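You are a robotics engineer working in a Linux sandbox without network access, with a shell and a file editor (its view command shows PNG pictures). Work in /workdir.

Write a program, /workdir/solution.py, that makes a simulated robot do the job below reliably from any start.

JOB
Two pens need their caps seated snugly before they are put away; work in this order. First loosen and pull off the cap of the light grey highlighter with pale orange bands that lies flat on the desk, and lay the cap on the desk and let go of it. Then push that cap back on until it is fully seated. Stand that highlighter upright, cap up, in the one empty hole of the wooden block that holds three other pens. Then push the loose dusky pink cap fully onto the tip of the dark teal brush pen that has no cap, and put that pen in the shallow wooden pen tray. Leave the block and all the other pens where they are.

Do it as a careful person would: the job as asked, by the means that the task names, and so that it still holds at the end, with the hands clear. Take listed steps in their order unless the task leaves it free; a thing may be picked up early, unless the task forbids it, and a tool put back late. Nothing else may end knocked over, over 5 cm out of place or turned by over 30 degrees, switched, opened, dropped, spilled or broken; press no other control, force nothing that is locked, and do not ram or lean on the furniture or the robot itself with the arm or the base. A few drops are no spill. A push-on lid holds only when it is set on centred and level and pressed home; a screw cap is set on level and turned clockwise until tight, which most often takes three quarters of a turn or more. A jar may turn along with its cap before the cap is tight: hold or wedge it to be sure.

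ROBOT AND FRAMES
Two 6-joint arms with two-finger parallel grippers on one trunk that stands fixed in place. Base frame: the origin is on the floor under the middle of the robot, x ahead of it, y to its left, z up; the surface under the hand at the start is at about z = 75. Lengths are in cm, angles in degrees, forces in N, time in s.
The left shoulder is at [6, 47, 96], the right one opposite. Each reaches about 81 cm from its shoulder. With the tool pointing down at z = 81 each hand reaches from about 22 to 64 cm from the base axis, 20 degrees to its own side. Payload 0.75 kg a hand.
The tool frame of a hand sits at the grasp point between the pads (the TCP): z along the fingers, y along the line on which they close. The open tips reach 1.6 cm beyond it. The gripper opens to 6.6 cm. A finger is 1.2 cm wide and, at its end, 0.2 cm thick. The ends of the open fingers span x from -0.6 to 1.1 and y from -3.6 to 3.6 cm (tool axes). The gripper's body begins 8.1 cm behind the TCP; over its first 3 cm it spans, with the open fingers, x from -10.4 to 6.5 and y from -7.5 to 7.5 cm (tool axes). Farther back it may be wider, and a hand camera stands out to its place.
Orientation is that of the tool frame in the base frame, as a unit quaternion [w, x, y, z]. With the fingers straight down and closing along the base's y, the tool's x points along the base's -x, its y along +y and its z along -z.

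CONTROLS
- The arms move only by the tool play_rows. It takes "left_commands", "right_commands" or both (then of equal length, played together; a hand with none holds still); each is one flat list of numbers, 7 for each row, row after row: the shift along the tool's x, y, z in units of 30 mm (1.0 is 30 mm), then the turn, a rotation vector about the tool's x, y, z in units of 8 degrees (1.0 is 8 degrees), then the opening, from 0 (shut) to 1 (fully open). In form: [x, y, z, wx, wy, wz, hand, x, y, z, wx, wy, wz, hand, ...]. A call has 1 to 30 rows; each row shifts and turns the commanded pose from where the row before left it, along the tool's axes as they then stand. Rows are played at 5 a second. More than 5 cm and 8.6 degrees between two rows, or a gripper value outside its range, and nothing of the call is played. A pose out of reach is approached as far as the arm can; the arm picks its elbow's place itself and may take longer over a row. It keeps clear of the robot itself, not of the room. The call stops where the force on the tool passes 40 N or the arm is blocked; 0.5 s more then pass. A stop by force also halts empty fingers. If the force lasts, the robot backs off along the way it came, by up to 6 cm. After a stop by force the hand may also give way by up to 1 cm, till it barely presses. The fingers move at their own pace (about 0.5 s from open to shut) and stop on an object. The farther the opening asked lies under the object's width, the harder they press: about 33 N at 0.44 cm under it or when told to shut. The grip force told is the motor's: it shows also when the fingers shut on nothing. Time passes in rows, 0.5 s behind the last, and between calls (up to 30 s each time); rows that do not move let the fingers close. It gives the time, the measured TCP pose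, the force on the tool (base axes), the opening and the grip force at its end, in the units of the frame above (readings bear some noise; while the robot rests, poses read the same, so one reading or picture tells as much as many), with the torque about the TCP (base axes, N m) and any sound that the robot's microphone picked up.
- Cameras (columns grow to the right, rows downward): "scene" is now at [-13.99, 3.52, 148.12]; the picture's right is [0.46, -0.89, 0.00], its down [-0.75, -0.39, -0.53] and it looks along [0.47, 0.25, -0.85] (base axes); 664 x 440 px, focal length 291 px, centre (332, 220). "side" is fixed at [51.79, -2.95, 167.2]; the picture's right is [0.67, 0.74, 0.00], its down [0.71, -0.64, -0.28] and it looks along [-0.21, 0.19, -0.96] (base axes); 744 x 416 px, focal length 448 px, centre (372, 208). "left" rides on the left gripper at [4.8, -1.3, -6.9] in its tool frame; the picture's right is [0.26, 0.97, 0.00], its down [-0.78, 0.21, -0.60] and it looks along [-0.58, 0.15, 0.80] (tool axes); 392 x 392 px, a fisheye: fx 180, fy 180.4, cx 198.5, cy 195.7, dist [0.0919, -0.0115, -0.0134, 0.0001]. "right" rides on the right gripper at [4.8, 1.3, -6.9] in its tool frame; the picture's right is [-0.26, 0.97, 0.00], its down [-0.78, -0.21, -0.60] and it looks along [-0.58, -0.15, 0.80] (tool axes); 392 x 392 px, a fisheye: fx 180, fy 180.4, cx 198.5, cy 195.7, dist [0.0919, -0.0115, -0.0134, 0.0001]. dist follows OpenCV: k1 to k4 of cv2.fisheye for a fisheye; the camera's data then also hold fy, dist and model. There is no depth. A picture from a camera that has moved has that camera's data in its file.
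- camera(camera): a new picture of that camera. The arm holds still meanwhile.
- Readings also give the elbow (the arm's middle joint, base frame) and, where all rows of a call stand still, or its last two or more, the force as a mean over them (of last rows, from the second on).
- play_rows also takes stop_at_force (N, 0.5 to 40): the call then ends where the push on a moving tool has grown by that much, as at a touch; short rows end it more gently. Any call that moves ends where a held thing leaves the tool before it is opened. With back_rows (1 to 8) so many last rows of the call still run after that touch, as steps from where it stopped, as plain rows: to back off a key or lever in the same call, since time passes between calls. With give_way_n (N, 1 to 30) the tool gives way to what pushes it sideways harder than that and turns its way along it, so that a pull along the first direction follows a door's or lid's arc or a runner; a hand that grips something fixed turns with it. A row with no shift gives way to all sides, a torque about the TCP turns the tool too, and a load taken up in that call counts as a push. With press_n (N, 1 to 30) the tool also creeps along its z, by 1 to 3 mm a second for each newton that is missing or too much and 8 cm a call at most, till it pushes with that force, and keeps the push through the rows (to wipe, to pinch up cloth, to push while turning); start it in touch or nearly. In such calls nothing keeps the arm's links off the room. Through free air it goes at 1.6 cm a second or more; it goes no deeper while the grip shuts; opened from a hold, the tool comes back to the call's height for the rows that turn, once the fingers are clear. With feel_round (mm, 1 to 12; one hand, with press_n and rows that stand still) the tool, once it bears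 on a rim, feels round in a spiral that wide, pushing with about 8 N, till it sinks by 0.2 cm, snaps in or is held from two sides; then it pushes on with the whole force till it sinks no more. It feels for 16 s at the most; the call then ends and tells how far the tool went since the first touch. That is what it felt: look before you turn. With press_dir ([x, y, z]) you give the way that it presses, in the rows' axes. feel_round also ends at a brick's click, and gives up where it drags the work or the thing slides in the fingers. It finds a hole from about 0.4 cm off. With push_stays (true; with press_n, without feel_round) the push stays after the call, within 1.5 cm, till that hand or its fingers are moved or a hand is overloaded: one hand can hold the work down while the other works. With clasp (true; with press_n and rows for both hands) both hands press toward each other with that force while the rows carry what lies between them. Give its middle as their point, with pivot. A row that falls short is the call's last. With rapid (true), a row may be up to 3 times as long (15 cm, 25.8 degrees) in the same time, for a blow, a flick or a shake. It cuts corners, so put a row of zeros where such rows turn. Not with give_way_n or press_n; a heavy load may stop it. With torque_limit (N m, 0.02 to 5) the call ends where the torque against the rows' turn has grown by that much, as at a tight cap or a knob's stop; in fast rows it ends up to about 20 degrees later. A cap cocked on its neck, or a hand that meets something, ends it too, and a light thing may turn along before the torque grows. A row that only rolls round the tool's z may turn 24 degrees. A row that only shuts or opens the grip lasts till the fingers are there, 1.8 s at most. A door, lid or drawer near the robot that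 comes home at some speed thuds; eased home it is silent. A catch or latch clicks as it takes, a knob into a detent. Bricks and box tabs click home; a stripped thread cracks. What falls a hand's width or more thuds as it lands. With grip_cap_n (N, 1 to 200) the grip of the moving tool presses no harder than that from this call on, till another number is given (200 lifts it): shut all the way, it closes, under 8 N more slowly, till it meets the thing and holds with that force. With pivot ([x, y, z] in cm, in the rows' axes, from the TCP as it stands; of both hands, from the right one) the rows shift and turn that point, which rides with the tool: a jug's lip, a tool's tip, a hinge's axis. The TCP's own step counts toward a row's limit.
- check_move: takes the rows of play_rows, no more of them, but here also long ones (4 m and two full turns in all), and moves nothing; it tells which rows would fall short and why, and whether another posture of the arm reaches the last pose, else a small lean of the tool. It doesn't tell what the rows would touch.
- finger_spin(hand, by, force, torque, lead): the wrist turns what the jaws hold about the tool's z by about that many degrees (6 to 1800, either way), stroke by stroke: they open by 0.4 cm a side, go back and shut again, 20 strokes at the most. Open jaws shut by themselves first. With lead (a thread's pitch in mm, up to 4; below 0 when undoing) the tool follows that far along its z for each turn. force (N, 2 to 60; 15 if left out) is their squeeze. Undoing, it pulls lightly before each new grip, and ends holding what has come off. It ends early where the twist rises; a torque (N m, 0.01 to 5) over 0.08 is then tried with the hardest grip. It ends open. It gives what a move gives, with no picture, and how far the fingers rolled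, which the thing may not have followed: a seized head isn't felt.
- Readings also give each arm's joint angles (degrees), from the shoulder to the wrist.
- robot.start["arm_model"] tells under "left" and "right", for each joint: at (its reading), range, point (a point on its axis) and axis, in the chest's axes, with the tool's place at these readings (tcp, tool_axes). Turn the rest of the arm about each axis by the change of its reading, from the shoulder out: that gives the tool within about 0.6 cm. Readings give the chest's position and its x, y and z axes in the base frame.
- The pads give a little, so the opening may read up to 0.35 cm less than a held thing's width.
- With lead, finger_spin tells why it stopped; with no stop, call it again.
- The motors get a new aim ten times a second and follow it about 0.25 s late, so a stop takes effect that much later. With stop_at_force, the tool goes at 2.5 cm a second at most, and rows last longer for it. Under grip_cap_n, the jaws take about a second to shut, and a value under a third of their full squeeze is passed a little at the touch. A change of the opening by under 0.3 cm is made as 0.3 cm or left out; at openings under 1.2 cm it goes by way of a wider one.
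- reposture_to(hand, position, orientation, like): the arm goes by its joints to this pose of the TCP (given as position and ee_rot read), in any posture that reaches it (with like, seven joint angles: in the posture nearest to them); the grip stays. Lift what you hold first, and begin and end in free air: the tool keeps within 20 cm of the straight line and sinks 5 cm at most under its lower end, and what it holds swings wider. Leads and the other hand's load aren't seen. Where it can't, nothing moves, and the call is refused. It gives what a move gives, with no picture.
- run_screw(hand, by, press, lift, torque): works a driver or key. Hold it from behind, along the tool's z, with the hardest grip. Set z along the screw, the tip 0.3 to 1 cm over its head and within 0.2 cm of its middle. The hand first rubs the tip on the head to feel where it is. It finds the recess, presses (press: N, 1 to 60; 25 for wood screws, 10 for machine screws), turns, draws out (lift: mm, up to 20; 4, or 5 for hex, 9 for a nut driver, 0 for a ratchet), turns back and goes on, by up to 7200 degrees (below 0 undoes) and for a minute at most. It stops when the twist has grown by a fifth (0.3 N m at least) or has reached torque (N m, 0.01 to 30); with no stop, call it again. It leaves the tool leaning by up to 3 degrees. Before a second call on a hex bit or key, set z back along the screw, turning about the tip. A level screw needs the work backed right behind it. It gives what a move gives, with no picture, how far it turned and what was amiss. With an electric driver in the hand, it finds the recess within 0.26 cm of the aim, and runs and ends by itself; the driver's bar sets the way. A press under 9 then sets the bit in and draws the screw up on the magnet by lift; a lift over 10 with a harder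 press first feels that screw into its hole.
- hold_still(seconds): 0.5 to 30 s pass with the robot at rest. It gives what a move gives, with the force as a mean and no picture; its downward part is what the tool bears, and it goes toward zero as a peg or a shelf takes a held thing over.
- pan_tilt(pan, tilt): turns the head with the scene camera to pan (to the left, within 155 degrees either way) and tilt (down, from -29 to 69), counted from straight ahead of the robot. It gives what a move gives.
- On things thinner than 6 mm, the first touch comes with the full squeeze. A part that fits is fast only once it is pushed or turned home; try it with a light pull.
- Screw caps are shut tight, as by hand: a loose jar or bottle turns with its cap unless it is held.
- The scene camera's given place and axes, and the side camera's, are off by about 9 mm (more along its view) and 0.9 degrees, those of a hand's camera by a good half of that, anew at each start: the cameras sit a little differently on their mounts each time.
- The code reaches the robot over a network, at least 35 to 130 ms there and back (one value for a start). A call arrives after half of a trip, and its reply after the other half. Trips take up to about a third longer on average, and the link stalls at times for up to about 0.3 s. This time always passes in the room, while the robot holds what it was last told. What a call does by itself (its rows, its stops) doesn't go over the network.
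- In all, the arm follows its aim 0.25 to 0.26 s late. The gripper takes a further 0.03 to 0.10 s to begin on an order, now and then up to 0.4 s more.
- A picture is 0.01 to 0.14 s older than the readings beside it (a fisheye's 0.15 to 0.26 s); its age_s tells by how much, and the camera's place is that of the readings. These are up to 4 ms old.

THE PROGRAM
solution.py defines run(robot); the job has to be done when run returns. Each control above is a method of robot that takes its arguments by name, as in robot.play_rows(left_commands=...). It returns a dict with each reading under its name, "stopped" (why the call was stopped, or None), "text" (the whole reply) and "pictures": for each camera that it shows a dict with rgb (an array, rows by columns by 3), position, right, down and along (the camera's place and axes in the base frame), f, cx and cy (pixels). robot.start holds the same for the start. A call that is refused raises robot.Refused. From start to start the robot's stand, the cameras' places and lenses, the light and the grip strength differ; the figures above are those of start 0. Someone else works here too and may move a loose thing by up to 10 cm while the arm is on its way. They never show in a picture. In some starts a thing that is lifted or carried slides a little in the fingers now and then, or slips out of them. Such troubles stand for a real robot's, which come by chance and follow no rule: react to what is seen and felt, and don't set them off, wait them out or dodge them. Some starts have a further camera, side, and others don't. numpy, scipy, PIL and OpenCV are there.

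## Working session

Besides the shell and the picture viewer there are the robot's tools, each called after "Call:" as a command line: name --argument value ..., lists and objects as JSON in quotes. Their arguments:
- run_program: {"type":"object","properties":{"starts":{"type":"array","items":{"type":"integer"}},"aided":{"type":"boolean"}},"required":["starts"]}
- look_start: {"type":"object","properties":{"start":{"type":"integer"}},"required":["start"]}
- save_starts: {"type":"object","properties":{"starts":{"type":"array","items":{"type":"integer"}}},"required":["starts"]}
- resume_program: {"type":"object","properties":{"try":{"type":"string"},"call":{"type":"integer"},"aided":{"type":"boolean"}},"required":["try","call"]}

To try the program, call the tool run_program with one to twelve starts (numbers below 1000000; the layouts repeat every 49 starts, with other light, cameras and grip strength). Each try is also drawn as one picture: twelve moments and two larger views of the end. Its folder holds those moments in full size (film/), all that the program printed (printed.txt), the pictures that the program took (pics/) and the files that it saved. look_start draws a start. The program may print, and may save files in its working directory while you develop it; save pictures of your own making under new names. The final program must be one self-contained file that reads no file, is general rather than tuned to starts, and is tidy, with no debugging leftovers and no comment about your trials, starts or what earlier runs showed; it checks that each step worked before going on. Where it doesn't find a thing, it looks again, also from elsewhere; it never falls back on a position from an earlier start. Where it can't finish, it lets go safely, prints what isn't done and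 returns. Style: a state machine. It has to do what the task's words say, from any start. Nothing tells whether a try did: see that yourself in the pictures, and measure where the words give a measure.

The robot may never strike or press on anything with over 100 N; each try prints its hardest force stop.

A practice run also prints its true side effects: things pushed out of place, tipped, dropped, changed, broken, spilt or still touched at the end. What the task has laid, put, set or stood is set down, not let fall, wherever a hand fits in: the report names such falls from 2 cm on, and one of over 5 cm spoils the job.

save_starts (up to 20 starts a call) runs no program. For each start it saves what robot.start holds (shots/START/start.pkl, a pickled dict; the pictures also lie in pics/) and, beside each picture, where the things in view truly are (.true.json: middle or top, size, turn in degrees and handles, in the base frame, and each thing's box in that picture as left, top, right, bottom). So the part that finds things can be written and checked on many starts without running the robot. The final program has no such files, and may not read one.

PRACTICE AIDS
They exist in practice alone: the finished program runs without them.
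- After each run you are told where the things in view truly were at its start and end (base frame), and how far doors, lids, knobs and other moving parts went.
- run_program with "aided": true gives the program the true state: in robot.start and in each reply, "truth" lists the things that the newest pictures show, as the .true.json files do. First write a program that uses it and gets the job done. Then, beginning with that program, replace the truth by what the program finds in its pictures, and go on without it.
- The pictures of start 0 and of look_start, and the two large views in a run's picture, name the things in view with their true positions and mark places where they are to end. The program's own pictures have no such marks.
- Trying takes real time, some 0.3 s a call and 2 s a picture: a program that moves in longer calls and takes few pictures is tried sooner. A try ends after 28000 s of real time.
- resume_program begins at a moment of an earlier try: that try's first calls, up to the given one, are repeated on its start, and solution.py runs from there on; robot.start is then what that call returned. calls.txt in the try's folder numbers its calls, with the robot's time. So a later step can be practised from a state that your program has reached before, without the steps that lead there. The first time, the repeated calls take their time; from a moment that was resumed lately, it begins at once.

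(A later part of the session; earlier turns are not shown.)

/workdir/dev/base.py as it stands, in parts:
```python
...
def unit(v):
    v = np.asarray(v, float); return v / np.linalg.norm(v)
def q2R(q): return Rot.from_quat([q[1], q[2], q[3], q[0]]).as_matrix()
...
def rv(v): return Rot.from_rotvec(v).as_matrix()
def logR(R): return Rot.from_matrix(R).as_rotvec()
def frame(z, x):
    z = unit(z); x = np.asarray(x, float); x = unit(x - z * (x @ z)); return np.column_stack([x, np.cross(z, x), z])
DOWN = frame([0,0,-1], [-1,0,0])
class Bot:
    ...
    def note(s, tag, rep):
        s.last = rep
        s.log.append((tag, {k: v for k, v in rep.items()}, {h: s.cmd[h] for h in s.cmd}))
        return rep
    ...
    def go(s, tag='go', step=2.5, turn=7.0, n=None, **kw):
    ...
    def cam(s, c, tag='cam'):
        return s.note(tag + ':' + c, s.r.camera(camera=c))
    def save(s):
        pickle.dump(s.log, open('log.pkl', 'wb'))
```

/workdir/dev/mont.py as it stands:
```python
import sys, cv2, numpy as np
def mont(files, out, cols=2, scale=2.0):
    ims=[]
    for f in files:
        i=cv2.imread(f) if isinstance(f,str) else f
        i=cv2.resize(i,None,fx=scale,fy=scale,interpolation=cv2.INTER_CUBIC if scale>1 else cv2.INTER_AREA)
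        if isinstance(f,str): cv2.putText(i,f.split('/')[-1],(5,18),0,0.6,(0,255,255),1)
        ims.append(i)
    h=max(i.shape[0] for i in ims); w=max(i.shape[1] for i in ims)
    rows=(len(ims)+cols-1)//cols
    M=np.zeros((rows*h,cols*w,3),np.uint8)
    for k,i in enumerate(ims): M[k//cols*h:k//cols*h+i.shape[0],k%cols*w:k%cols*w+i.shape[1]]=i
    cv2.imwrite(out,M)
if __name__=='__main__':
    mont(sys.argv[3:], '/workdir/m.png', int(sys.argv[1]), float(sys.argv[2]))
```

View /workdir/m.png

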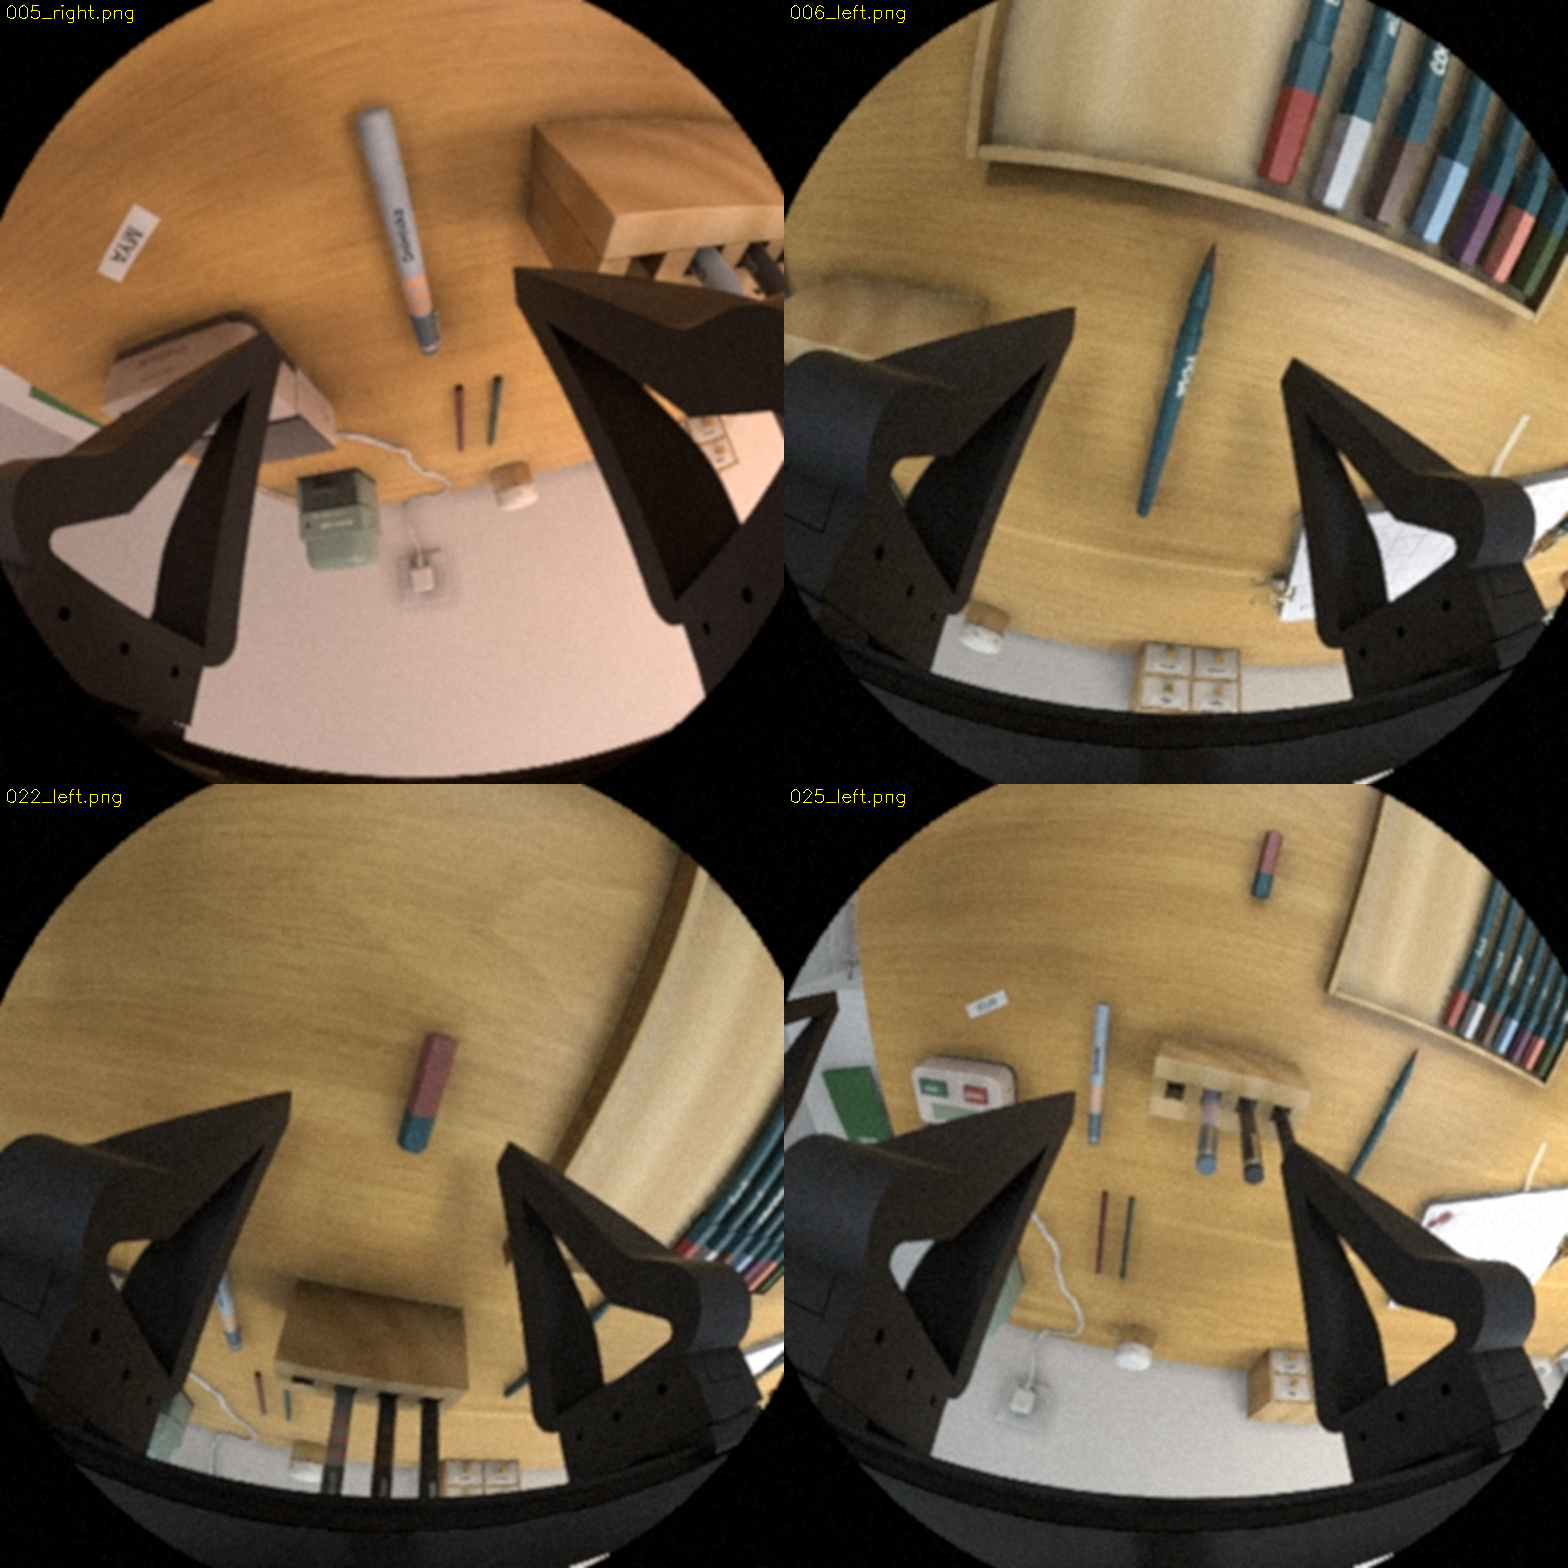

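View /workdir/runs/003_start0/film.png

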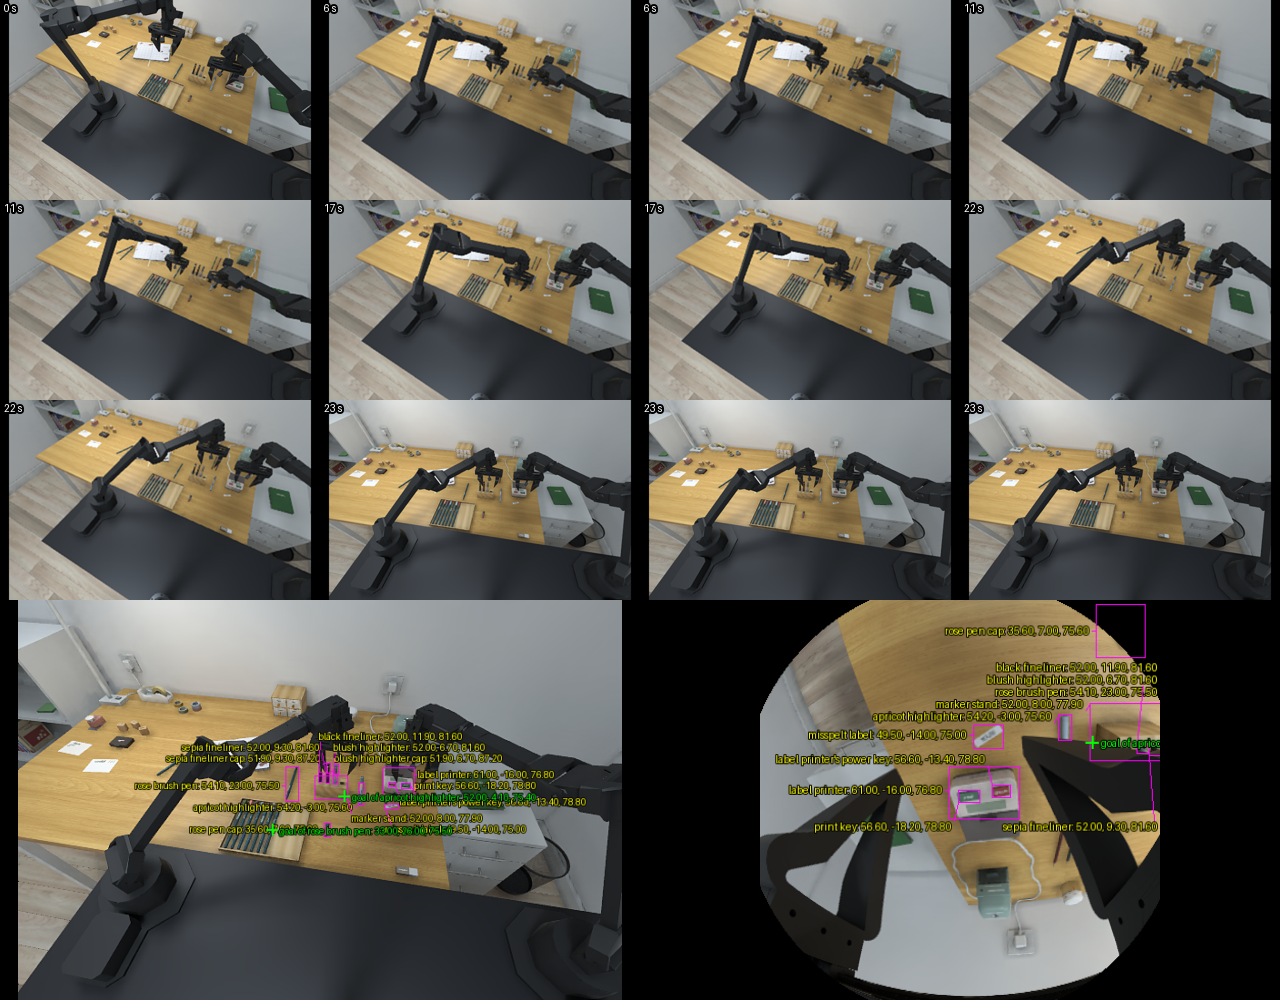

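```bash
cd /workdir/dev && cat > kin.py <<'EOF'
class Kin:
    """Product-of-exponentials model of one arm, in the base frame."""
    def __init__(s, start, side):
        m = start['arm_model'][side]
        keep = [i for i, a in enumerate(m['axis']) if np.linalg.norm(a) > .5]
        s.keep = keep
        C = np.array(start['chest axes'], float).T; c = np.array(start['chest position'], float)
        s.q0 = np.radians(np.array(m['at'])[keep]); s.lim = np.radians(np.array(m['range'])[keep])
        s.pt = np.array(m['point'])[keep] @ C.T + c
        s.ax = np.array([unit(a) for a in np.array(m['axis'])[keep] @ C.T])
        s.p0 = C @ np.array(m['tcp']) + c
        s.R0 = Rot.from_matrix(C @ np.array(m['tool_axes']).T).as_matrix()
    def fk(s, q, jac=False):
        R = np.eye(3); t = np.zeros(3); A = []; P = []
        for a, p, d in zip(s.ax, s.pt, q - s.q0):
            A.append(R @ a); P.append(R @ p + t)
            Ri = rv(a * d); t = t + R @ (p - Ri @ p); R = R @ Ri
        p = R @ s.p0 + t
        if not jac: return p, R @ s.R0
        A = np.array(A); P = np.array(P)
        return p, R @ s.R0, np.vstack([np.cross(A, p - P).T, A.T])
    def ik(s, p, R, q, it=60):
        q = np.array(q, float); W = np.array([1, 1, 1, 20, 20, 20.])
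        for _ in range(it):
            pc, Rc, J = s.fk(q, True)
            e = np.r_[p - pc, logR(R @ Rc.T)] * W; J = J * W[:, None]
            if np.linalg.norm(e) < 1e-4: break
            dq = np.linalg.solve(J.T @ J + np.eye(6) * min(1.0, e @ e + 1e-3), J.T @ e)
            q = np.clip(q + dq * min(1, .3 / np.abs(dq).max()), s.lim[:, 0], s.lim[:, 1])
        return q, np.linalg.norm(e)
EOF
cat > an1.py <<'EOF'
exec(open('base.py').read()); exec(open('kin.py').read())
import sys
np.set_printoptions(precision=2, suppress=True, linewidth=200)
st=pickle.load(open('../shots/0/start.pkl','rb'))
log=pickle.load(open(sys.argv[1]+'/log.pkl','rb'))
for h in ('left','right'):
    K=Kin(st,h); E=[];T=[]
    for tag,r,cmd in log:
        if 'time' not in r: continue
        q=np.radians(np.array(r[h+'_joint angles'])[K.keep])
        p,R,J=K.fk(q,True)
        pm,Rm=np.array(r[h+'_position']),q2R(r[h+'_ee_rot'])
        qc,_=K.ik(*cmd[h],q)
        qm,_=K.ik(pm,Rm,q)
        J[:3]/=100
        tau=J.T@np.r_[r[h+'_force'],r[h+'_moment']]
        print(h,tag,'fk err',p-pm,'cmd-q',np.degrees(qc-qm),'tau',tau)
        E.append(qc-qm);T.append(tau)
    E=np.array(E);T=np.array(T)
    for j in range(6): print(j,np.polyfit(E[:,j],T[:,j],1))
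EOF
python3 an1.py ../runs/003_start0
```

```text
left a fk err [-0.01  0.02 -0.  ] cmd-q [-0.24  0.87 -0.34  0.1  -0.58 -0.17] tau [0.37 0.96 4.56 0.15 3.11 0.03]
left b fk err [ 0.01 -0.02  0.02] cmd-q [-0.22  0.82 -0.48  0.05 -0.49 -0.13] tau [ 0.31  1.03  4.78  0.01  3.28 -0.04]
left still fk err [0.07 0.   0.04] cmd-q [-0.21  0.72 -0.32  0.12 -0.45 -0.16] tau [ 0.49  0.8   4.44  0.07  3.15 -0.01]
left y+1mm fk err [0.05 0.01 0.03] cmd-q [-0.21  0.59 -0.28  0.12 -0.37 -0.16] tau [ 0.32  0.8   4.08  0.04  2.84 -0.01]
left y+1mm fk err [0.03 0.01 0.03] cmd-q [-0.18  0.55 -0.43  0.07 -0.02 -0.1 ] tau [ 0.53  0.85  4.18  0.11  2.91 -0.04]
left y+1mm fk err [ 0.02 -0.02 -0.01] cmd-q [-0.17  0.4  -0.37  0.07  0.07 -0.09] tau [ 0.09  0.92  4.37 -0.06  2.8  -0.06]
left y+1mm fk err [-0.   -0.01 -0.02] cmd-q [-0.17  0.27 -0.33  0.07  0.16 -0.09] tau [ 0.34  1.19  4.25  0.02  2.62 -0.03]
left y+1mm fk err [-0.02 -0.05 -0.02] cmd-q [-0.12  0.17 -0.37  0.07  0.3  -0.04] tau [ 0.46  0.78  3.01  0.05  1.66 -0.03]
left y+1mm fk err [ 0.03 -0.03  0.04] cmd-q [-0.09  0.03 -0.26  0.12  0.17 -0.03] tau [0.7  2.12 4.87 0.18 2.51 0.03]
left y+1mm fk err [ 0.02 -0.02  0.03] cmd-q [-0.08 -0.16  0.01  0.1  -0.16 -0.02] tau [ 0.03  1.71  4.25 -0.12  2.18 -0.05]
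left y+1mm fk err [-0.01 -0.01  0.02] cmd-q [-0.08 -0.25 -0.03  0.1  -0.04 -0.02] tau [ 0.13  1.65  3.67 -0.06  1.81 -0.05]
left c fk err [ 0.02 -0.03  0.01] cmd-q [ 0.17 -1.69  0.32  0.06  0.38  0.26] tau [-0.31  0.15 -4.2  -0.18 -3.39 -0.04]
left d fk err [-0.03 -0.03  0.05] cmd-q [ 0.32  0.69 -0.8   0.29  0.32  0.33] tau [ 0.03  1.73  5.46  0.07  3.3  -0.02]
left d fk err [-0.    0.01 -0.02] cmd-q [ 0.1   0.53  0.63  0.29 -0.54  0.07] tau [-0.15 -2.12 -1.87  0.03 -0.34 -0.  ]
left d fk err [-0.01  0.    0.01] cmd-q [-0.02 -2.14  0.01  0.36  0.11 -0.07] tau [-0.4   3.32  1.8  -0.05 -0.36  0.01]
left e fk err [-0.   -0.    0.03] cmd-q [-1.03 -1.62  3.01  0.41 -2.88 -0.92] tau [0.45 0.74 1.54 0.1  2.09 0.1 ]
0 [-31.48   0.14]
1 [-20.34   1.03]
2 [-79.88   3.07]
3 [7.64 0.  ]
4 [-21.57   1.79]
5 [-5.94 -0.02]
right a fk err [ 0.01 -0.01  0.07] cmd-q [-0.04  0.45  0.7  -0.17 -0.66  0.02] tau [ 0.56 -3.25 -2.4   0.09 -0.52  0.  ]
right b fk err [-0.05  0.01  0.03] cmd-q [ 0.47  0.65  0.68 -1.22 -0.41  0.99] tau [-0.24 -3.19 -2.35 -0.29 -0.5   0.04]
right still fk err [0.   0.03 0.03] cmd-q [ 0.47  0.64  0.51 -1.07 -0.17  0.97] tau [-0.13 -3.81 -2.7  -0.31 -0.57  0.05]
right y+1mm fk err [ 0.   -0.02  0.02] cmd-q [ 0.35  0.41  0.87 -0.83 -0.4   0.55] tau [ 0.11 -3.61 -2.8  -0.25 -0.72  0.04]
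right y+1mm fk err [-0.05  0.    0.  ] cmd-q [ 0.18  0.18  0.83 -0.47 -0.49  0.18] tau [ 0.54 -2.57 -2.79 -0.16 -1.12  0.02]
right y+1mm fk err [-0.02  0.01  0.04] cmd-q [ 0.14  0.09  0.32 -0.51 -0.12  0.25] tau [ 0.1  -2.06 -3.03 -0.26 -1.45  0.04]
right y+1mm fk err [-0.03  0.01 -0.01] cmd-q [ 0.08 -0.19  0.41 -0.56 -0.27  0.21] tau [ 0.96 -2.27 -3.6  -0.1  -1.89  0.03]
right y+1mm fk err [-0.02  0.01  0.01] cmd-q [ 0.01 -0.41  0.5  -0.56 -0.33  0.14] tau [ 0.88 -2.03 -3.82 -0.16 -2.14  0.03]
right y+1mm fk err [-0.05 -0.01 -0.04] cmd-q [-0.05 -0.56  0.6  -0.59 -0.43  0.22] tau [ 0.41 -1.85 -3.78 -0.25 -2.14  0.03]
right y+1mm fk err [-0.06 -0.02 -0.05] cmd-q [-0.12 -0.69  0.34 -0.56 -0.24  0.17] tau [ 1.33 -0.87 -3.62  0.04 -2.42  0.04]
right y+1mm fk err [ 0.01 -0.08 -0.07] cmd-q [-0.16 -0.85  0.42 -0.57 -0.33  0.14] tau [ 1.26 -1.19 -4.38 -0.09 -2.88  0.02]
right c fk err [-0.03 -0.01  0.03] cmd-q [-0.16 -1.35 -0.61 -0.17  0.32 -0.02] tau [ 0.12  3.54  1.95 -0.02 -0.35  0.01]
right d fk err [-0.03  0.   -0.02] cmd-q [-0.13 -1.32 -0.28 -0.33 -0.06  0.03] tau [-0.18  3.42  1.43 -0.2  -0.75 -0.02]
right d fk err [-0.05  0.01  0.02] cmd-q [-0.09 -1.21 -0.36 -0.34  0.07  0.07] tau [ 0.9   2.93  1.12  0.29 -0.76  0.01]
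right d fk err [-0.04  0.03 -0.02] cmd-q [-0.11 -1.16 -0.28 -0.27  0.02  0.04] tau [ 0.05  2.31  0.36 -0.08 -1.08 -0.02]
right e fk err [ 0.01 -0.02  0.03] cmd-q [-0.06 -1.09 -0.31 -0.36  0.07  0.1 ] tau [ 0.12  1.73 -0.29 -0.02 -1.32  0.02]
0 [-63.39   0.48]
1 [-192.22   -2.14]
2 [-214.34   -0.91]
3 [20.17  0.08]
4 [40.16 -1.14]
5 [2.53 0.01]
```

```bash
cd /workdir; python3 dev/mont.py 4 1 $(for s in 0 1 2 3 4 5 6 7; do echo shots/$s/pics/000_left.png shots/$s/pics/000_right.png; done); python3 -c "
import pickle,numpy as np
exec(open('dev/base.py').read())
np.set_printoptions(precision=3, suppress=True, linewidth=200)
for s in range(8):
    st=pickle.load(open(f'shots/{s}/start.pkl','rb'))
    for h in ('left','right'):
        P=st['pictures'][h]; R=q2R(st[h+'_ee_rot']); p=np.array(st[h+'_position'])
        print(s,h,R.T@(P['position']-p),R.T@P['right'],R.T@P['along'],P['f'],P['fy'],P['cx'],P['cy'],P['dist'], st[h+'_gripper_width'], st[h+'_ee_rot'])
"
```

```text
0 left [ 4.813 -1.258 -6.989] [ 0.256  0.967 -0.001] [-0.577  0.154  0.802] 180.0 180.4 198.5 195.7 [ 0.092 -0.011 -0.013  0.   ] 6.6 [-0.004, 0.001, 1.0, 0.003]
0 right [ 4.836  1.327 -6.928] [-0.256  0.967  0.   ] [-0.575 -0.152  0.803] 180.0 180.4 198.5 195.7 [ 0.092 -0.011 -0.013  0.   ] 6.6 [-0.004, 0.0, 1.0, -0.006]
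1 left [ 4.783 -1.288 -6.93 ] [ 0.257  0.966 -0.001] [-0.579  0.155  0.801] 180.0 180.4 198.5 195.7 [ 0.092 -0.011 -0.013  0.   ] 6.61 [-0.004, 0.001, 1.0, 0.003]
1 right [ 4.752  1.211 -6.914] [-0.255  0.967 -0.001] [-0.578 -0.152  0.802] 180.0 180.4 198.5 195.7 [ 0.092 -0.011 -0.013  0.   ] 6.61 [-0.003, 0.0, 1.0, -0.005]
2 left [ 4.776 -1.308 -6.97 ] [ 0.256  0.967 -0.002] [-0.576  0.154  0.803] 180.0 180.4 198.5 195.7 [ 0.092 -0.011 -0.013  0.   ] 6.6 [-0.004, 0.0, 1.0, 0.003]
2 right [ 4.799  1.204 -6.961] [-0.256  0.967  0.001] [-0.575 -0.153  0.804] 180.0 180.4 198.5 195.7 [ 0.092 -0.011 -0.013  0.   ] 6.6 [-0.003, -0.001, 1.0, -0.004]
3 left [ 4.754 -1.217 -7.   ] [ 0.257  0.967 -0.002] [-0.576  0.155  0.803] 180.0 180.4 198.5 195.7 [ 0.092 -0.011 -0.013  0.   ] 6.6 [-0.004, 0.001, 1.0, 0.003]
3 right [ 4.693  1.336 -6.949] [-0.256  0.967 -0.001] [-0.576 -0.152  0.803] 180.0 180.4 198.5 195.7 [ 0.092 -0.011 -0.013  0.   ] 6.6 [-0.004, -0.001, 1.0, -0.006]
4 left [ 4.783 -1.26  -6.955] [ 0.259  0.966 -0.   ] [-0.576  0.155  0.802] 180.0 180.4 198.5 195.7 [ 0.092 -0.011 -0.013  0.   ] 6.59 [-0.004, 0.001, 1.0, 0.005]
4 right [ 4.779  1.364 -6.963] [-0.255  0.967  0.002] [-0.576 -0.153  0.803] 180.0 180.4 198.5 195.7 [ 0.092 -0.011 -0.013  0.   ] 6.59 [-0.003, -0.001, 1.0, -0.004]
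5 left [ 4.793 -1.25  -6.985] [0.257 0.967 0.002] [-0.576  0.151  0.803] 180.0 180.4 198.5 195.7 [ 0.092 -0.011 -0.013  0.   ] 6.6 [-0.004, 0.001, 1.0, 0.005]
5 right [ 4.881  1.311 -6.894] [-0.256  0.967  0.003] [-0.578 -0.155  0.801] 180.0 180.4 198.5 195.7 [ 0.092 -0.011 -0.013  0.   ] 6.6 [-0.003, 0.0, 1.0, -0.005]
6 left [ 4.773 -1.262 -6.957] [ 0.258  0.966 -0.001] [-0.575  0.155  0.803] 180.0 180.4 198.5 195.7 [ 0.092 -0.011 -0.013  0.   ] 6.61 [-0.004, 0.001, 1.0, 0.002]
6 right [ 4.763  1.35  -6.906] [-0.256  0.967  0.   ] [-0.577 -0.153  0.802] 180.0 180.4 198.5 195.7 [ 0.092 -0.011 -0.013  0.   ] 6.61 [-0.004, -0.001, 1.0, -0.005]
7 left [ 4.813 -1.28  -6.985] [ 0.257  0.966 -0.003] [-0.576  0.155  0.803] 180.0 180.4 198.5 195.7 [ 0.092 -0.011 -0.013  0.   ] 6.6 [-0.004, 0.001, 1.0, 0.005]
7 right [ 4.876  1.24  -6.974] [-0.255  0.967  0.   ] [-0.576 -0.152  0.803] 180.0 180.4 198.5 195.7 [ 0.092 -0.011 -0.013  0.   ] 6.6 [-0.004, 0.0, 1.0, -0.005]
```

View /workdir/m.png

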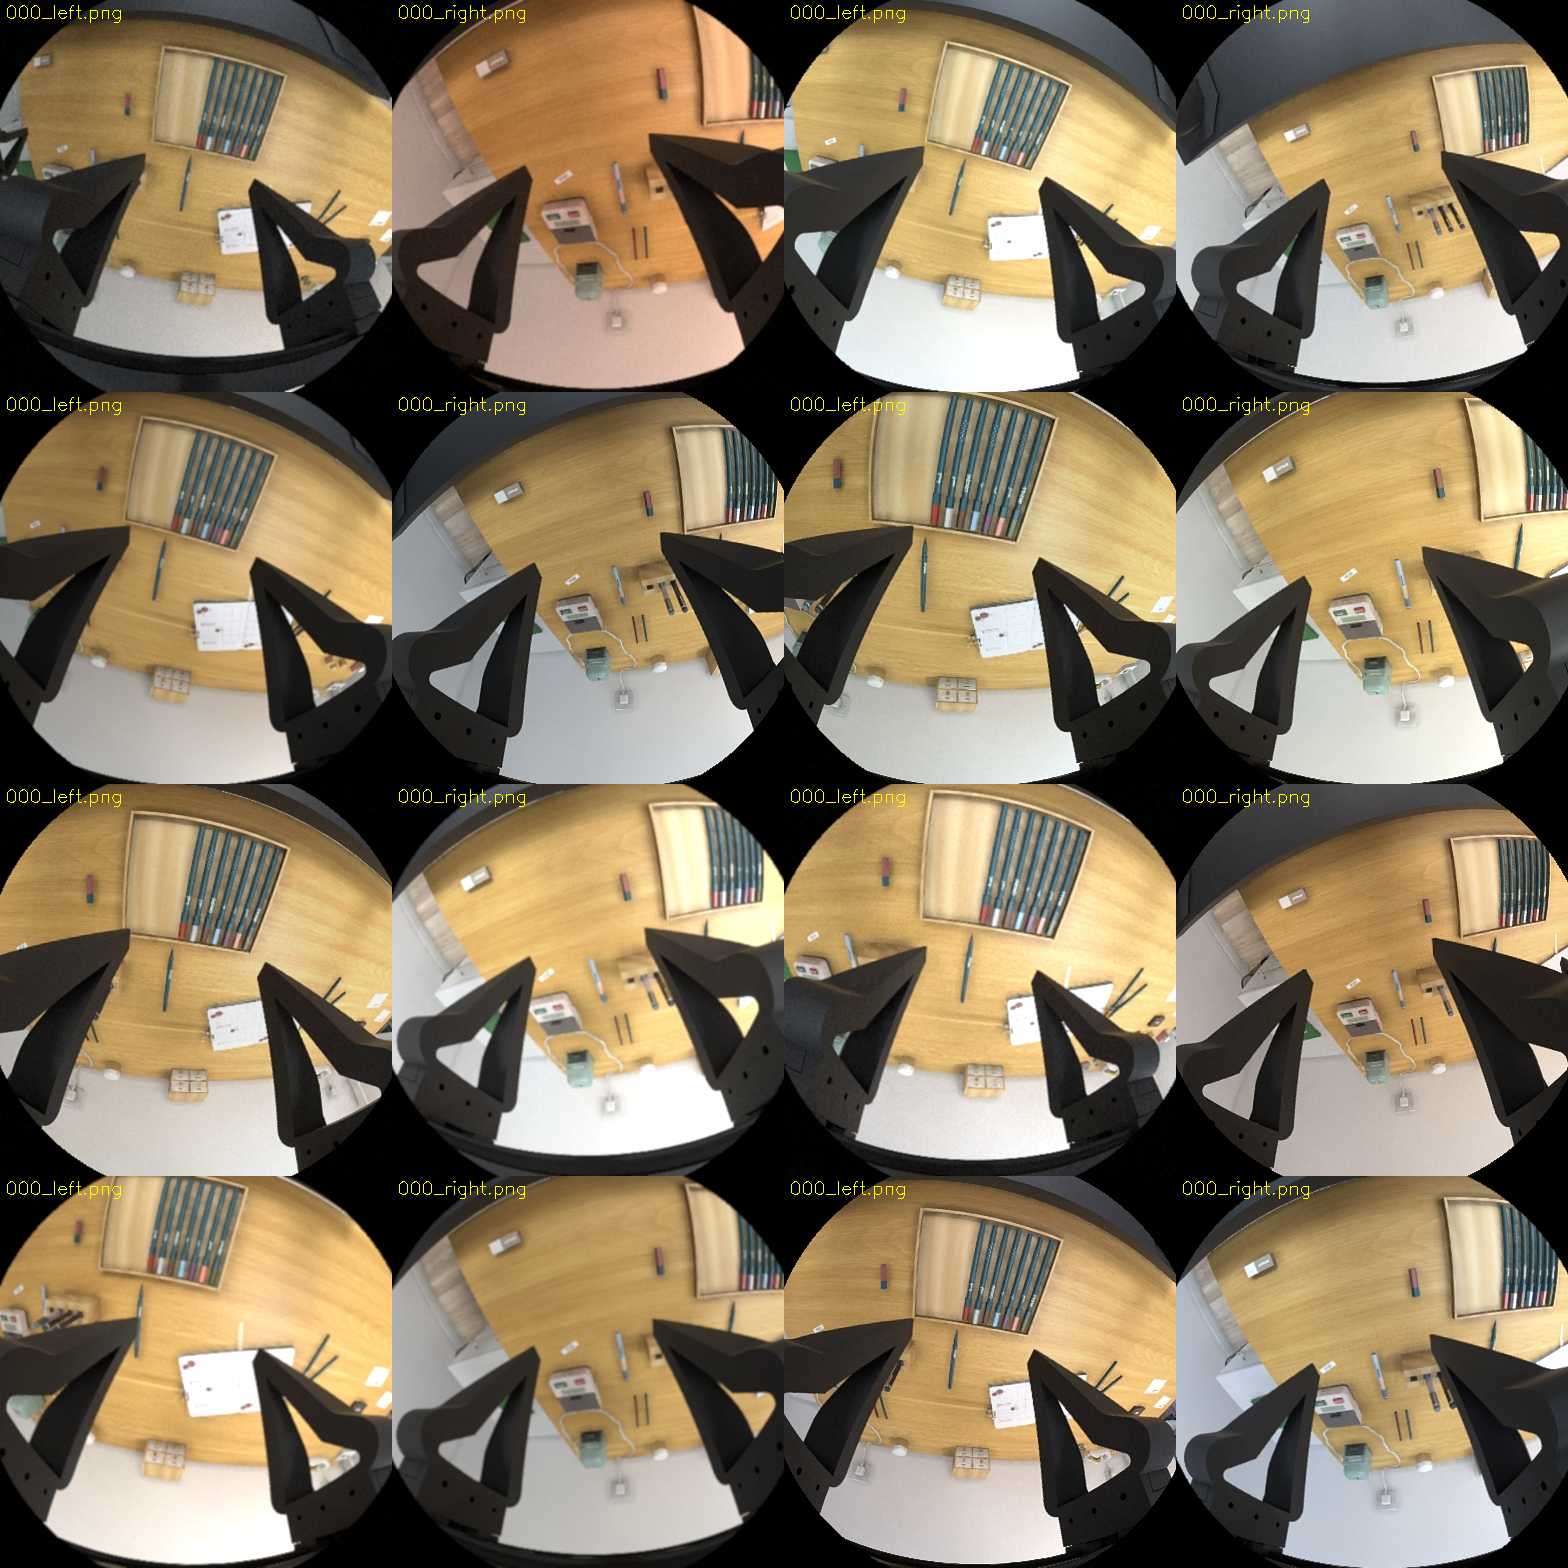

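```bash
cd /workdir/dev && cat > e2.py <<'EOF'
def tilt(az, a):
    d = np.array([np.cos(np.radians(az)), np.sin(np.radians(az)), 0])
    return rv(np.cross([0,0,-1], d) * np.radians(a)) @ DOWN
def run(robot):
    b = Bot(robot); K = {h: Kin(robot.start, h) for h in ('left', 'right')}
    try:
        b.go('a', right=(np.array([36., -16, 88]), tilt(45, 20)), left=(np.array([40., 23, 90]), tilt(-45, 0)))
        for g in (1, .75, .5, .25, 0):
            b.go('g', right=b.cmd['right'] + (g,), left=b.cmd['left'] + (g,), n=5)
            b.cam('left'); b.cam('right')
        b.go('g', right=b.cmd['right'] + (1,), left=b.cmd['left'] + (1,), n=5)
        q0 = {h: K[h].ik(*b.cmd[h], np.radians(np.array(b.last[h + '_joint angles'])[K[h].keep]) if 'time' in b.last else K[h].q0)[0] for h in K}
        def at(d, tag, n=2):
            b.go(tag, n=n, **{h: K[h].fk(q0[h] + np.radians(d) * np.array([1, 1, -1, 1, 1, 1])) for h in K})
        for d in list(np.arange(0, 2.6, .5)) + list(np.arange(2, -2.6, -.5)) + list(np.arange(-2, 2.6, .5)):
            at(d, 'tri')
        for k in range(4):
            b.note('hold', robot.hold_still(seconds=5))
        for d in (-2.5, 0, 2.5, 0, -2.5, 0):
            at(d, 'step', 4)
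            b.note('hold', robot.hold_still(seconds=1))
            b.note('hold', robot.hold_still(seconds=3))
    finally:
        b.save()
EOF
cat base.py kin.py e2.py > ../solution.py
```

```text
(no output)
```

Call:
run_program --starts '[0,1]'

```text
start 0: the program ran to its end; ended at 104 s after 65 calls; force stops 0; side effects: none; picture: runs/004_start0/film.png
truly, at the start (base frame, cm): apricot highlighter middle [54.2, -3.0, 75.6], turned -90.0 degrees; marker stand's hole top [52.0, 4.1, 75.4], turned -90.0 degrees; rose brush pen middle [54.1, 23.0, 75.5], turned -90.0 degrees; pen tray top [33.0, 26.0, 75.5], turned -90.0 degrees; blush highlighter cap middle [51.9, 6.7, 87.2], turned 0.0 degrees; sepia fineliner cap middle [51.9, 9.3, 87.2], turned 0.0 degrees; black fineliner cap middle [51.9, 11.9, 87.2], turned 0.0 degrees; rose pen cap middle [35.6, 7.0, 75.6], turned -90.0 degrees; blush highlighter middle [52.0, 6.7, 81.6], turned 0.0 degrees; sepia fineliner middle [52.0, 9.3, 81.6], turned 0.0 degrees; black fineliner middle [52.0, 11.9, 81.6], turned 0.0 degrees; marker stand middle [52.0, 8.0, 77.9], turned -90.0 degrees; misspelt label middle [49.5, -14.0, 75.0], turned -66.0 degrees; eraser middle [25.0, -18.0, 75.6], turned -90.0 degrees; label printer's power key middle [56.6, -13.4, 78.8], slid to -0.0 (shut 0.0, open 0.2); brick brush pen middle [32.5, 24.3, 76.0], turned -90.0 degrees
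truly, at the end (base frame, cm): apricot highlighter middle [54.2, -3.0, 75.6], turned -90.0 degrees; marker stand's hole top [52.0, 4.1, 75.4], turned -90.0 degrees; rose brush pen middle [54.1, 23.0, 75.5], turned -90.0 degrees; pen tray top [33.0, 26.0, 75.5], turned -90.0 degrees; brick pen cap middle [40.0, 24.3, 76.1], turned -90.0 degrees; mist pen cap middle [40.2, 26.3, 76.1], turned -90.0 degrees; cocoa pen cap middle [40.1, 28.4, 76.1], turned -90.0 degrees; sky pen cap middle [40.0, 30.4, 76.1], turned -90.0 degrees; black fineliner cap middle [51.9, 11.9, 87.2], turned 0.0 degrees; brick brush pen middle [32.5, 24.3, 76.0], turned -90.0 degrees; pen tray middle [33.0, 26.0, 75.8], turned -90.0 degrees; mist brush pen middle [32.7, 26.3, 76.0], turned -90.0 degrees; eraser middle [25.0, -18.0, 75.6], turned -90.0 degrees; plum pen cap middle [40.2, 32.5, 76.1], turned -90.0 degrees; cocoa brush pen middle [32.6, 28.4, 76.0], turned -90.0 degrees; sepia fineliner cap middle [51.9, 9.3, 87.2], turned 0.0 degrees
truly, parts that move: label printer's power key slides from 0 (shut) to 2 (open) mm: -0 at the start, -0 to -0 on the way, -0 at the end
7, 0.0, 96.5, 1.5, 66.3, 37.2] None []
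tri right t 40.2 p [ 34.83 -14.47  87.97] err [ 0.02 -0.01  0.63] [ 0.4 -0.5  0.4] F [-7.9, -9.9, -0.7] w 6.6 0.1 q [48.1, 12.7, 0.0, 112.0, 1.4, 36.7, 48.0] None []
tri left t 41.2 p [38.81 20.95 89.56] err [0.15 0.22 0.19] [ 0.  -0.6 -0.3] F [-10.8, 8.7, -0.5] w 6.6 0.0 q [37.5, 19.3, 0.0, 96.1, 2.1, 66.8, 37.3] None []
tri right t 41.2 p [ 34.45 -14.13  87.79] err [-0.04 -0.05  0.61] [ 0.4 -0.6  0.1] F [-7.1, -10.1, -0.2] w 6.6 0.1 q [48.6, 13.1, 0.0, 111.7, 1.7, 37.1, 48.9] None []
step left t 65.2 p [41.1  25.17 89.76] err [-0.07 -0.15 -0.88] [0.6 1.4 0.2] F [13.4, -10.5, -2.5] w 6.6 0.0 q [32.9, 16.3, 0.0, 100.2, -2.3, 62.5, 33.0] None []
step right t 65.2 p [ 37.03 -17.71  88.24] err [-0.3   0.25 -0.58] [-0.4  1.   0.1] F [9.5, 10.5, -3.2] w 6.6 0.0 q [44.1, 10.1, 0.0, 115.9, -2.8, 32.6, 44.3] None []
step left t 71.9 p [39.9  23.12 90.24] err [-0.1   0.12  0.24] [ 0.  -0.3  0. ] F [-12.2, 8.5, -1.6] w 6.6 0.1 q [35.3, 16.6, 0.0, 98.8, -0.2, 64.3, 35.3] None []
step right t 71.9 p [ 35.9  -16.11  88.51] err [-0.1  -0.11  0.51] [ 0.8 -0.7  0.1] F [-8.0, -9.3, -1.1] w 6.6 0.0 q [46.0, 10.4, 0.0, 114.7, -0.4, 33.8, 46.2] None []
step left t 78.5 p [38.76 20.95 89.57] err [0.1  0.22 0.2 ] [-0.1 -0.5 -0.2] F [-10.9, 8.5, -2.3] w 6.6 0.1 q [37.5, 19.2, 0.0, 96.2, 2.3, 66.8, 37.3] None []
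step right t 78.5 p [ 34.45 -14.22  87.58] err [-0.04 -0.14  0.4 ] [ 0.6 -0.4  0.1] F [-8.4, -9.0, 0.4] w 6.6 0.1 q [48.5, 13.2, 0.0, 112.0, 2.1, 36.7, 48.6] None []
step left t 85.2 p [39.84 22.73 89.15] err [-0.16 -0.27 -0.85] [ 0.8  1.3 -0.1] F [13.9, -10.6, -1.9] w 6.6 0.1 q [35.6, 18.8, 0.0, 97.6, 0.1, 65.2, 35.4] None []
step right t 85.2 p [ 35.87 -15.92  87.46] err [-0.13  0.08 -0.54] [-0.2  0.8  0.1] F [9.0, 11.2, -3.7] w 6.6 0.1 q [46.1, 12.4, 0.0, 113.7, 0.2, 34.6, 46.0] None []
step left t 92.1 p [41.06 25.14 89.86] err [-0.11 -0.18 -0.78] [0.4 1.2 0.1] F [12.5, -9.4, -2.0] w 6.6 0.0 q [32.8, 16.1, 0.0, 100.4, -2.0, 62.4, 32.7] None []
step right t 92.1 p [ 37.26 -17.9   88.3 ] err [-0.07  0.06 -0.52] [-0.3  0.9  0.3] F [9.4, 10.6, -3.0] w 6.6 0.1 q [43.5, 10.0, 0.0, 116.0, -2.4, 32.3, 43.2] None []
step left t 98.8 p [40.   23.31 90.29] err [0.   0.31 0.29] [-0.1 -0.3 -0.1] F [-12.1, 7.6, -1.2] w 6.6 0.1 q [34.9, 16.4, 0.0, 98.9, -0.1, 64.4, 34.8] None []
step right t 98.8 p [ 36.12 -16.07  88.5 ] err [ 0.12 -0.07  0.5 ] [ 0.7 -0.5  0.1] F [-7.9, -8.7, -0.6] w 6.6 0.0 q [45.8, 10.8, 0.0, 114.2, -0.1, 34.2, 45.7] None []

start 1: the program ran to its end; ended at 104 s after 65 calls; force stops 0; side effects: none; picture: runs/004_start1/film.png
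truly, at the start (base frame, cm): apricot highlighter middle [54.2, -13.0, 75.6], turned -90.0 degrees; marker stand's hole top [52.0, -5.9, 75.4], turned -90.0 degrees; rose brush pen middle [54.0, 13.0, 75.5], turned -90.0 degrees; pen tray top [33.0, 16.0, 75.5], turned -90.0 degrees; black fineliner cap middle [51.9, 1.9, 87.2], turned 0.0 degrees; brick brush pen middle [32.5, 14.3, 76.0], turned -90.0 degrees; mist brush pen middle [32.7, 16.3, 76.0], turned -90.0 degrees; cocoa brush pen middle [32.6, 18.4, 76.0], turned -90.0 degrees; sky brush pen middle [32.5, 20.4, 76.0], turned -90.0 degrees; pen tray middle [33.0, 16.0, 75.8], turned -90.0 degrees; sepia fineliner cap middle [51.9, -0.7, 87.2], turned 0.0 degrees; brick pen cap middle [40.0, 14.3, 76.1], turned -90.0 degrees; plum brush pen middle [32.7, 22.5, 76.0], turned -90.0 degrees; mist pen cap middle [40.2, 16.3, 76.1], turned -90.0 degrees; cocoa pen cap middle [40.1, 18.4, 76.1], turned -90.0 degrees; sky pen cap middle [40.0, 20.4, 76.1], turned -90.0 degrees
truly, at the end (base frame, cm): apricot highlighter middle [54.2, -13.0, 75.6], turned -90.0 degrees; marker stand's hole top [52.0, -5.9, 75.4], turned -90.0 degrees; rose brush pen middle [54.0, 13.0, 75.5], turned -90.0 degrees; pen tray top [33.0, 16.0, 75.5], turned -90.0 degrees; plum pen cap middle [40.2, 22.5, 76.1], turned -90.0 degrees; coral pen cap middle [40.1, 24.5, 76.1], turned -90.0 degrees; sky pen cap middle [40.0, 20.4, 76.1], turned -90.0 degrees; moss pen cap middle [40.0, 26.6, 76.1], turned -90.0 degrees; cocoa pen cap middle [40.1, 18.4, 76.1], turned -90.0 degrees; mist pen cap middle [40.2, 16.3, 76.1], turned -90.0 degrees; plum brush pen middle [32.7, 22.5, 76.0], turned -90.0 degrees; coral brush pen middle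 [32.6, 24.5, 76.0], turned -90.0 degrees; brick pen cap middle [40.0, 14.3, 76.1], turned -90.0 degrees; sky brush pen middle [32.5, 20.4, 76.0], turned -90.0 degrees; moss brush pen middle [32.5, 26.6, 76.0], turned -90.0 degrees; cocoa brush pen middle [32.6, 18.4, 76.0], turned -90.0 degrees
8, 1.9, 66.2, 37.1] None []
tri right t 40.6 p [ 34.76 -14.6   87.71] err [-0.05 -0.14  0.37] [ 0.4 -0.1 -0.2] F [-6.7, -7.2, 2.0] w 6.58 0.1 q [47.9, 12.8, 0.0, 112.4, 1.7, 36.4, 48.3] None []
tri left t 41.6 p [38.69 20.89 89.67] err [0.03 0.17 0.3 ] [-0.3 -0.6  0.1] F [-10.9, 9.9, -0.8] w 6.61 0.0 q [37.6, 18.9, 0.0, 96.3, 2.3, 66.6, 37.7] None []
tri right t 41.6 p [ 34.47 -14.23  87.5 ] err [-0.02 -0.15  0.32] [ 0.5 -0.4 -0.1] F [-8.7, -11.5, 0.7] w 6.58 0.1 q [48.5, 13.3, 0.0, 112.0, 1.9, 36.7, 48.9] None []
step left t 65.5 p [41.01 25.26 89.9 ] err [-0.16 -0.06 -0.74] [0.3 1.1 0.3] F [13.4, -9.3, -1.3] w 6.61 0.1 q [32.7, 15.8, 0.0, 100.8, -2.0, 62.1, 32.8] None []
step right t 65.5 p [ 37.13 -17.8   88.01] err [-0.2   0.16 -0.81] [-0.3  1.2 -0. ] F [9.0, 9.7, -4.5] w 6.58 0.0 q [43.7, 10.4, 0.0, 116.0, -2.0, 32.2, 43.4] None []
step left t 72.2 p [40.02 23.13 90.31] err [0.02 0.13 0.31] [-0.5 -0.7 -0.1] F [-10.8, 8.6, -2.1] w 6.61 0.1 q [35.1, 16.4, 0.0, 98.9, -0.1, 64.0, 34.9] None []
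step right t 72.2 p [ 35.92 -16.21  88.34] err [-0.08 -0.21  0.34] [ 0.6 -0.4  0. ] F [-9.2, -10.3, -0.1] w 6.58 0.1 q [45.9, 10.7, 0.0, 114.6, -0.2, 34.0, 45.9] None []
step left t 78.8 p [38.72 20.91 89.66] err [0.06 0.19 0.29] [-0.1 -0.6 -0.1] F [-11.3, 9.4, -1.6] w 6.61 0.0 q [37.6, 19.1, 0.0, 96.2, 2.2, 66.8, 37.6] None []
step right t 78.8 p [ 34.51 -14.26  87.52] err [ 0.02 -0.18  0.34] [ 0.3 -0.7  0.1] F [-8.8, -11.6, 0.1] w 6.58 0.1 q [48.5, 13.3, 0.0, 112.0, 1.7, 36.6, 48.9] None []
step left t 85.4 p [39.86 22.86 89.22] err [-0.14 -0.14 -0.78] [0.3 1.3 0. ] F [13.8, -10.2, -0.8] w 6.61 0.1 q [35.3, 18.6, 0.0, 97.9, 0.5, 64.9, 35.1] None []
step right t 85.4 p [ 35.83 -15.82  87.24] err [-0.17  0.18 -0.76] [-0.6  1.1  0.2] F [11.2, 11.1, -3.5] w 6.58 0.1 q [46.3, 13.0, 0.0, 113.3, 0.0, 35.0, 46.1] None []
step left t 92.0 p [41.09 25.25 89.9 ] err [-0.08 -0.07 -0.74] [0.5 1.2 0.2] F [13.4, -8.9, -1.5] w 6.61 0.0 q [32.8, 16.0, 0.0, 100.4, -2.2, 62.5, 32.8] None []
step right t 92.0 p [ 37.16 -17.82  88.  ] err [-0.17  0.14 -0.82] [-0.5  1.1  0.1] F [11.6, 11.2, -2.8] w 6.58 0.0 q [43.7, 10.5, 0.0, 116.0, -2.3, 32.3, 43.5] None []
step left t 98.6 p [39.99 23.2  90.33] err [-0.01  0.2   0.33] [-0.5 -0.6 -0.1] F [-11.0, 9.5, -1.3] w 6.61 0.0 q [35.0, 16.3, 0.0, 99.0, 0.0, 64.0, 34.9] None []
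step right t 98.6 p [ 35.97 -16.2   88.36] err [-0.03 -0.2   0.36] [ 0.4 -0.5 -0.2] F [-8.4, -11.2, 0.2] w 6.58 0.1 q [46.0, 10.7, 0.0, 114.5, -0.7, 34.2, 46.6] None []
```

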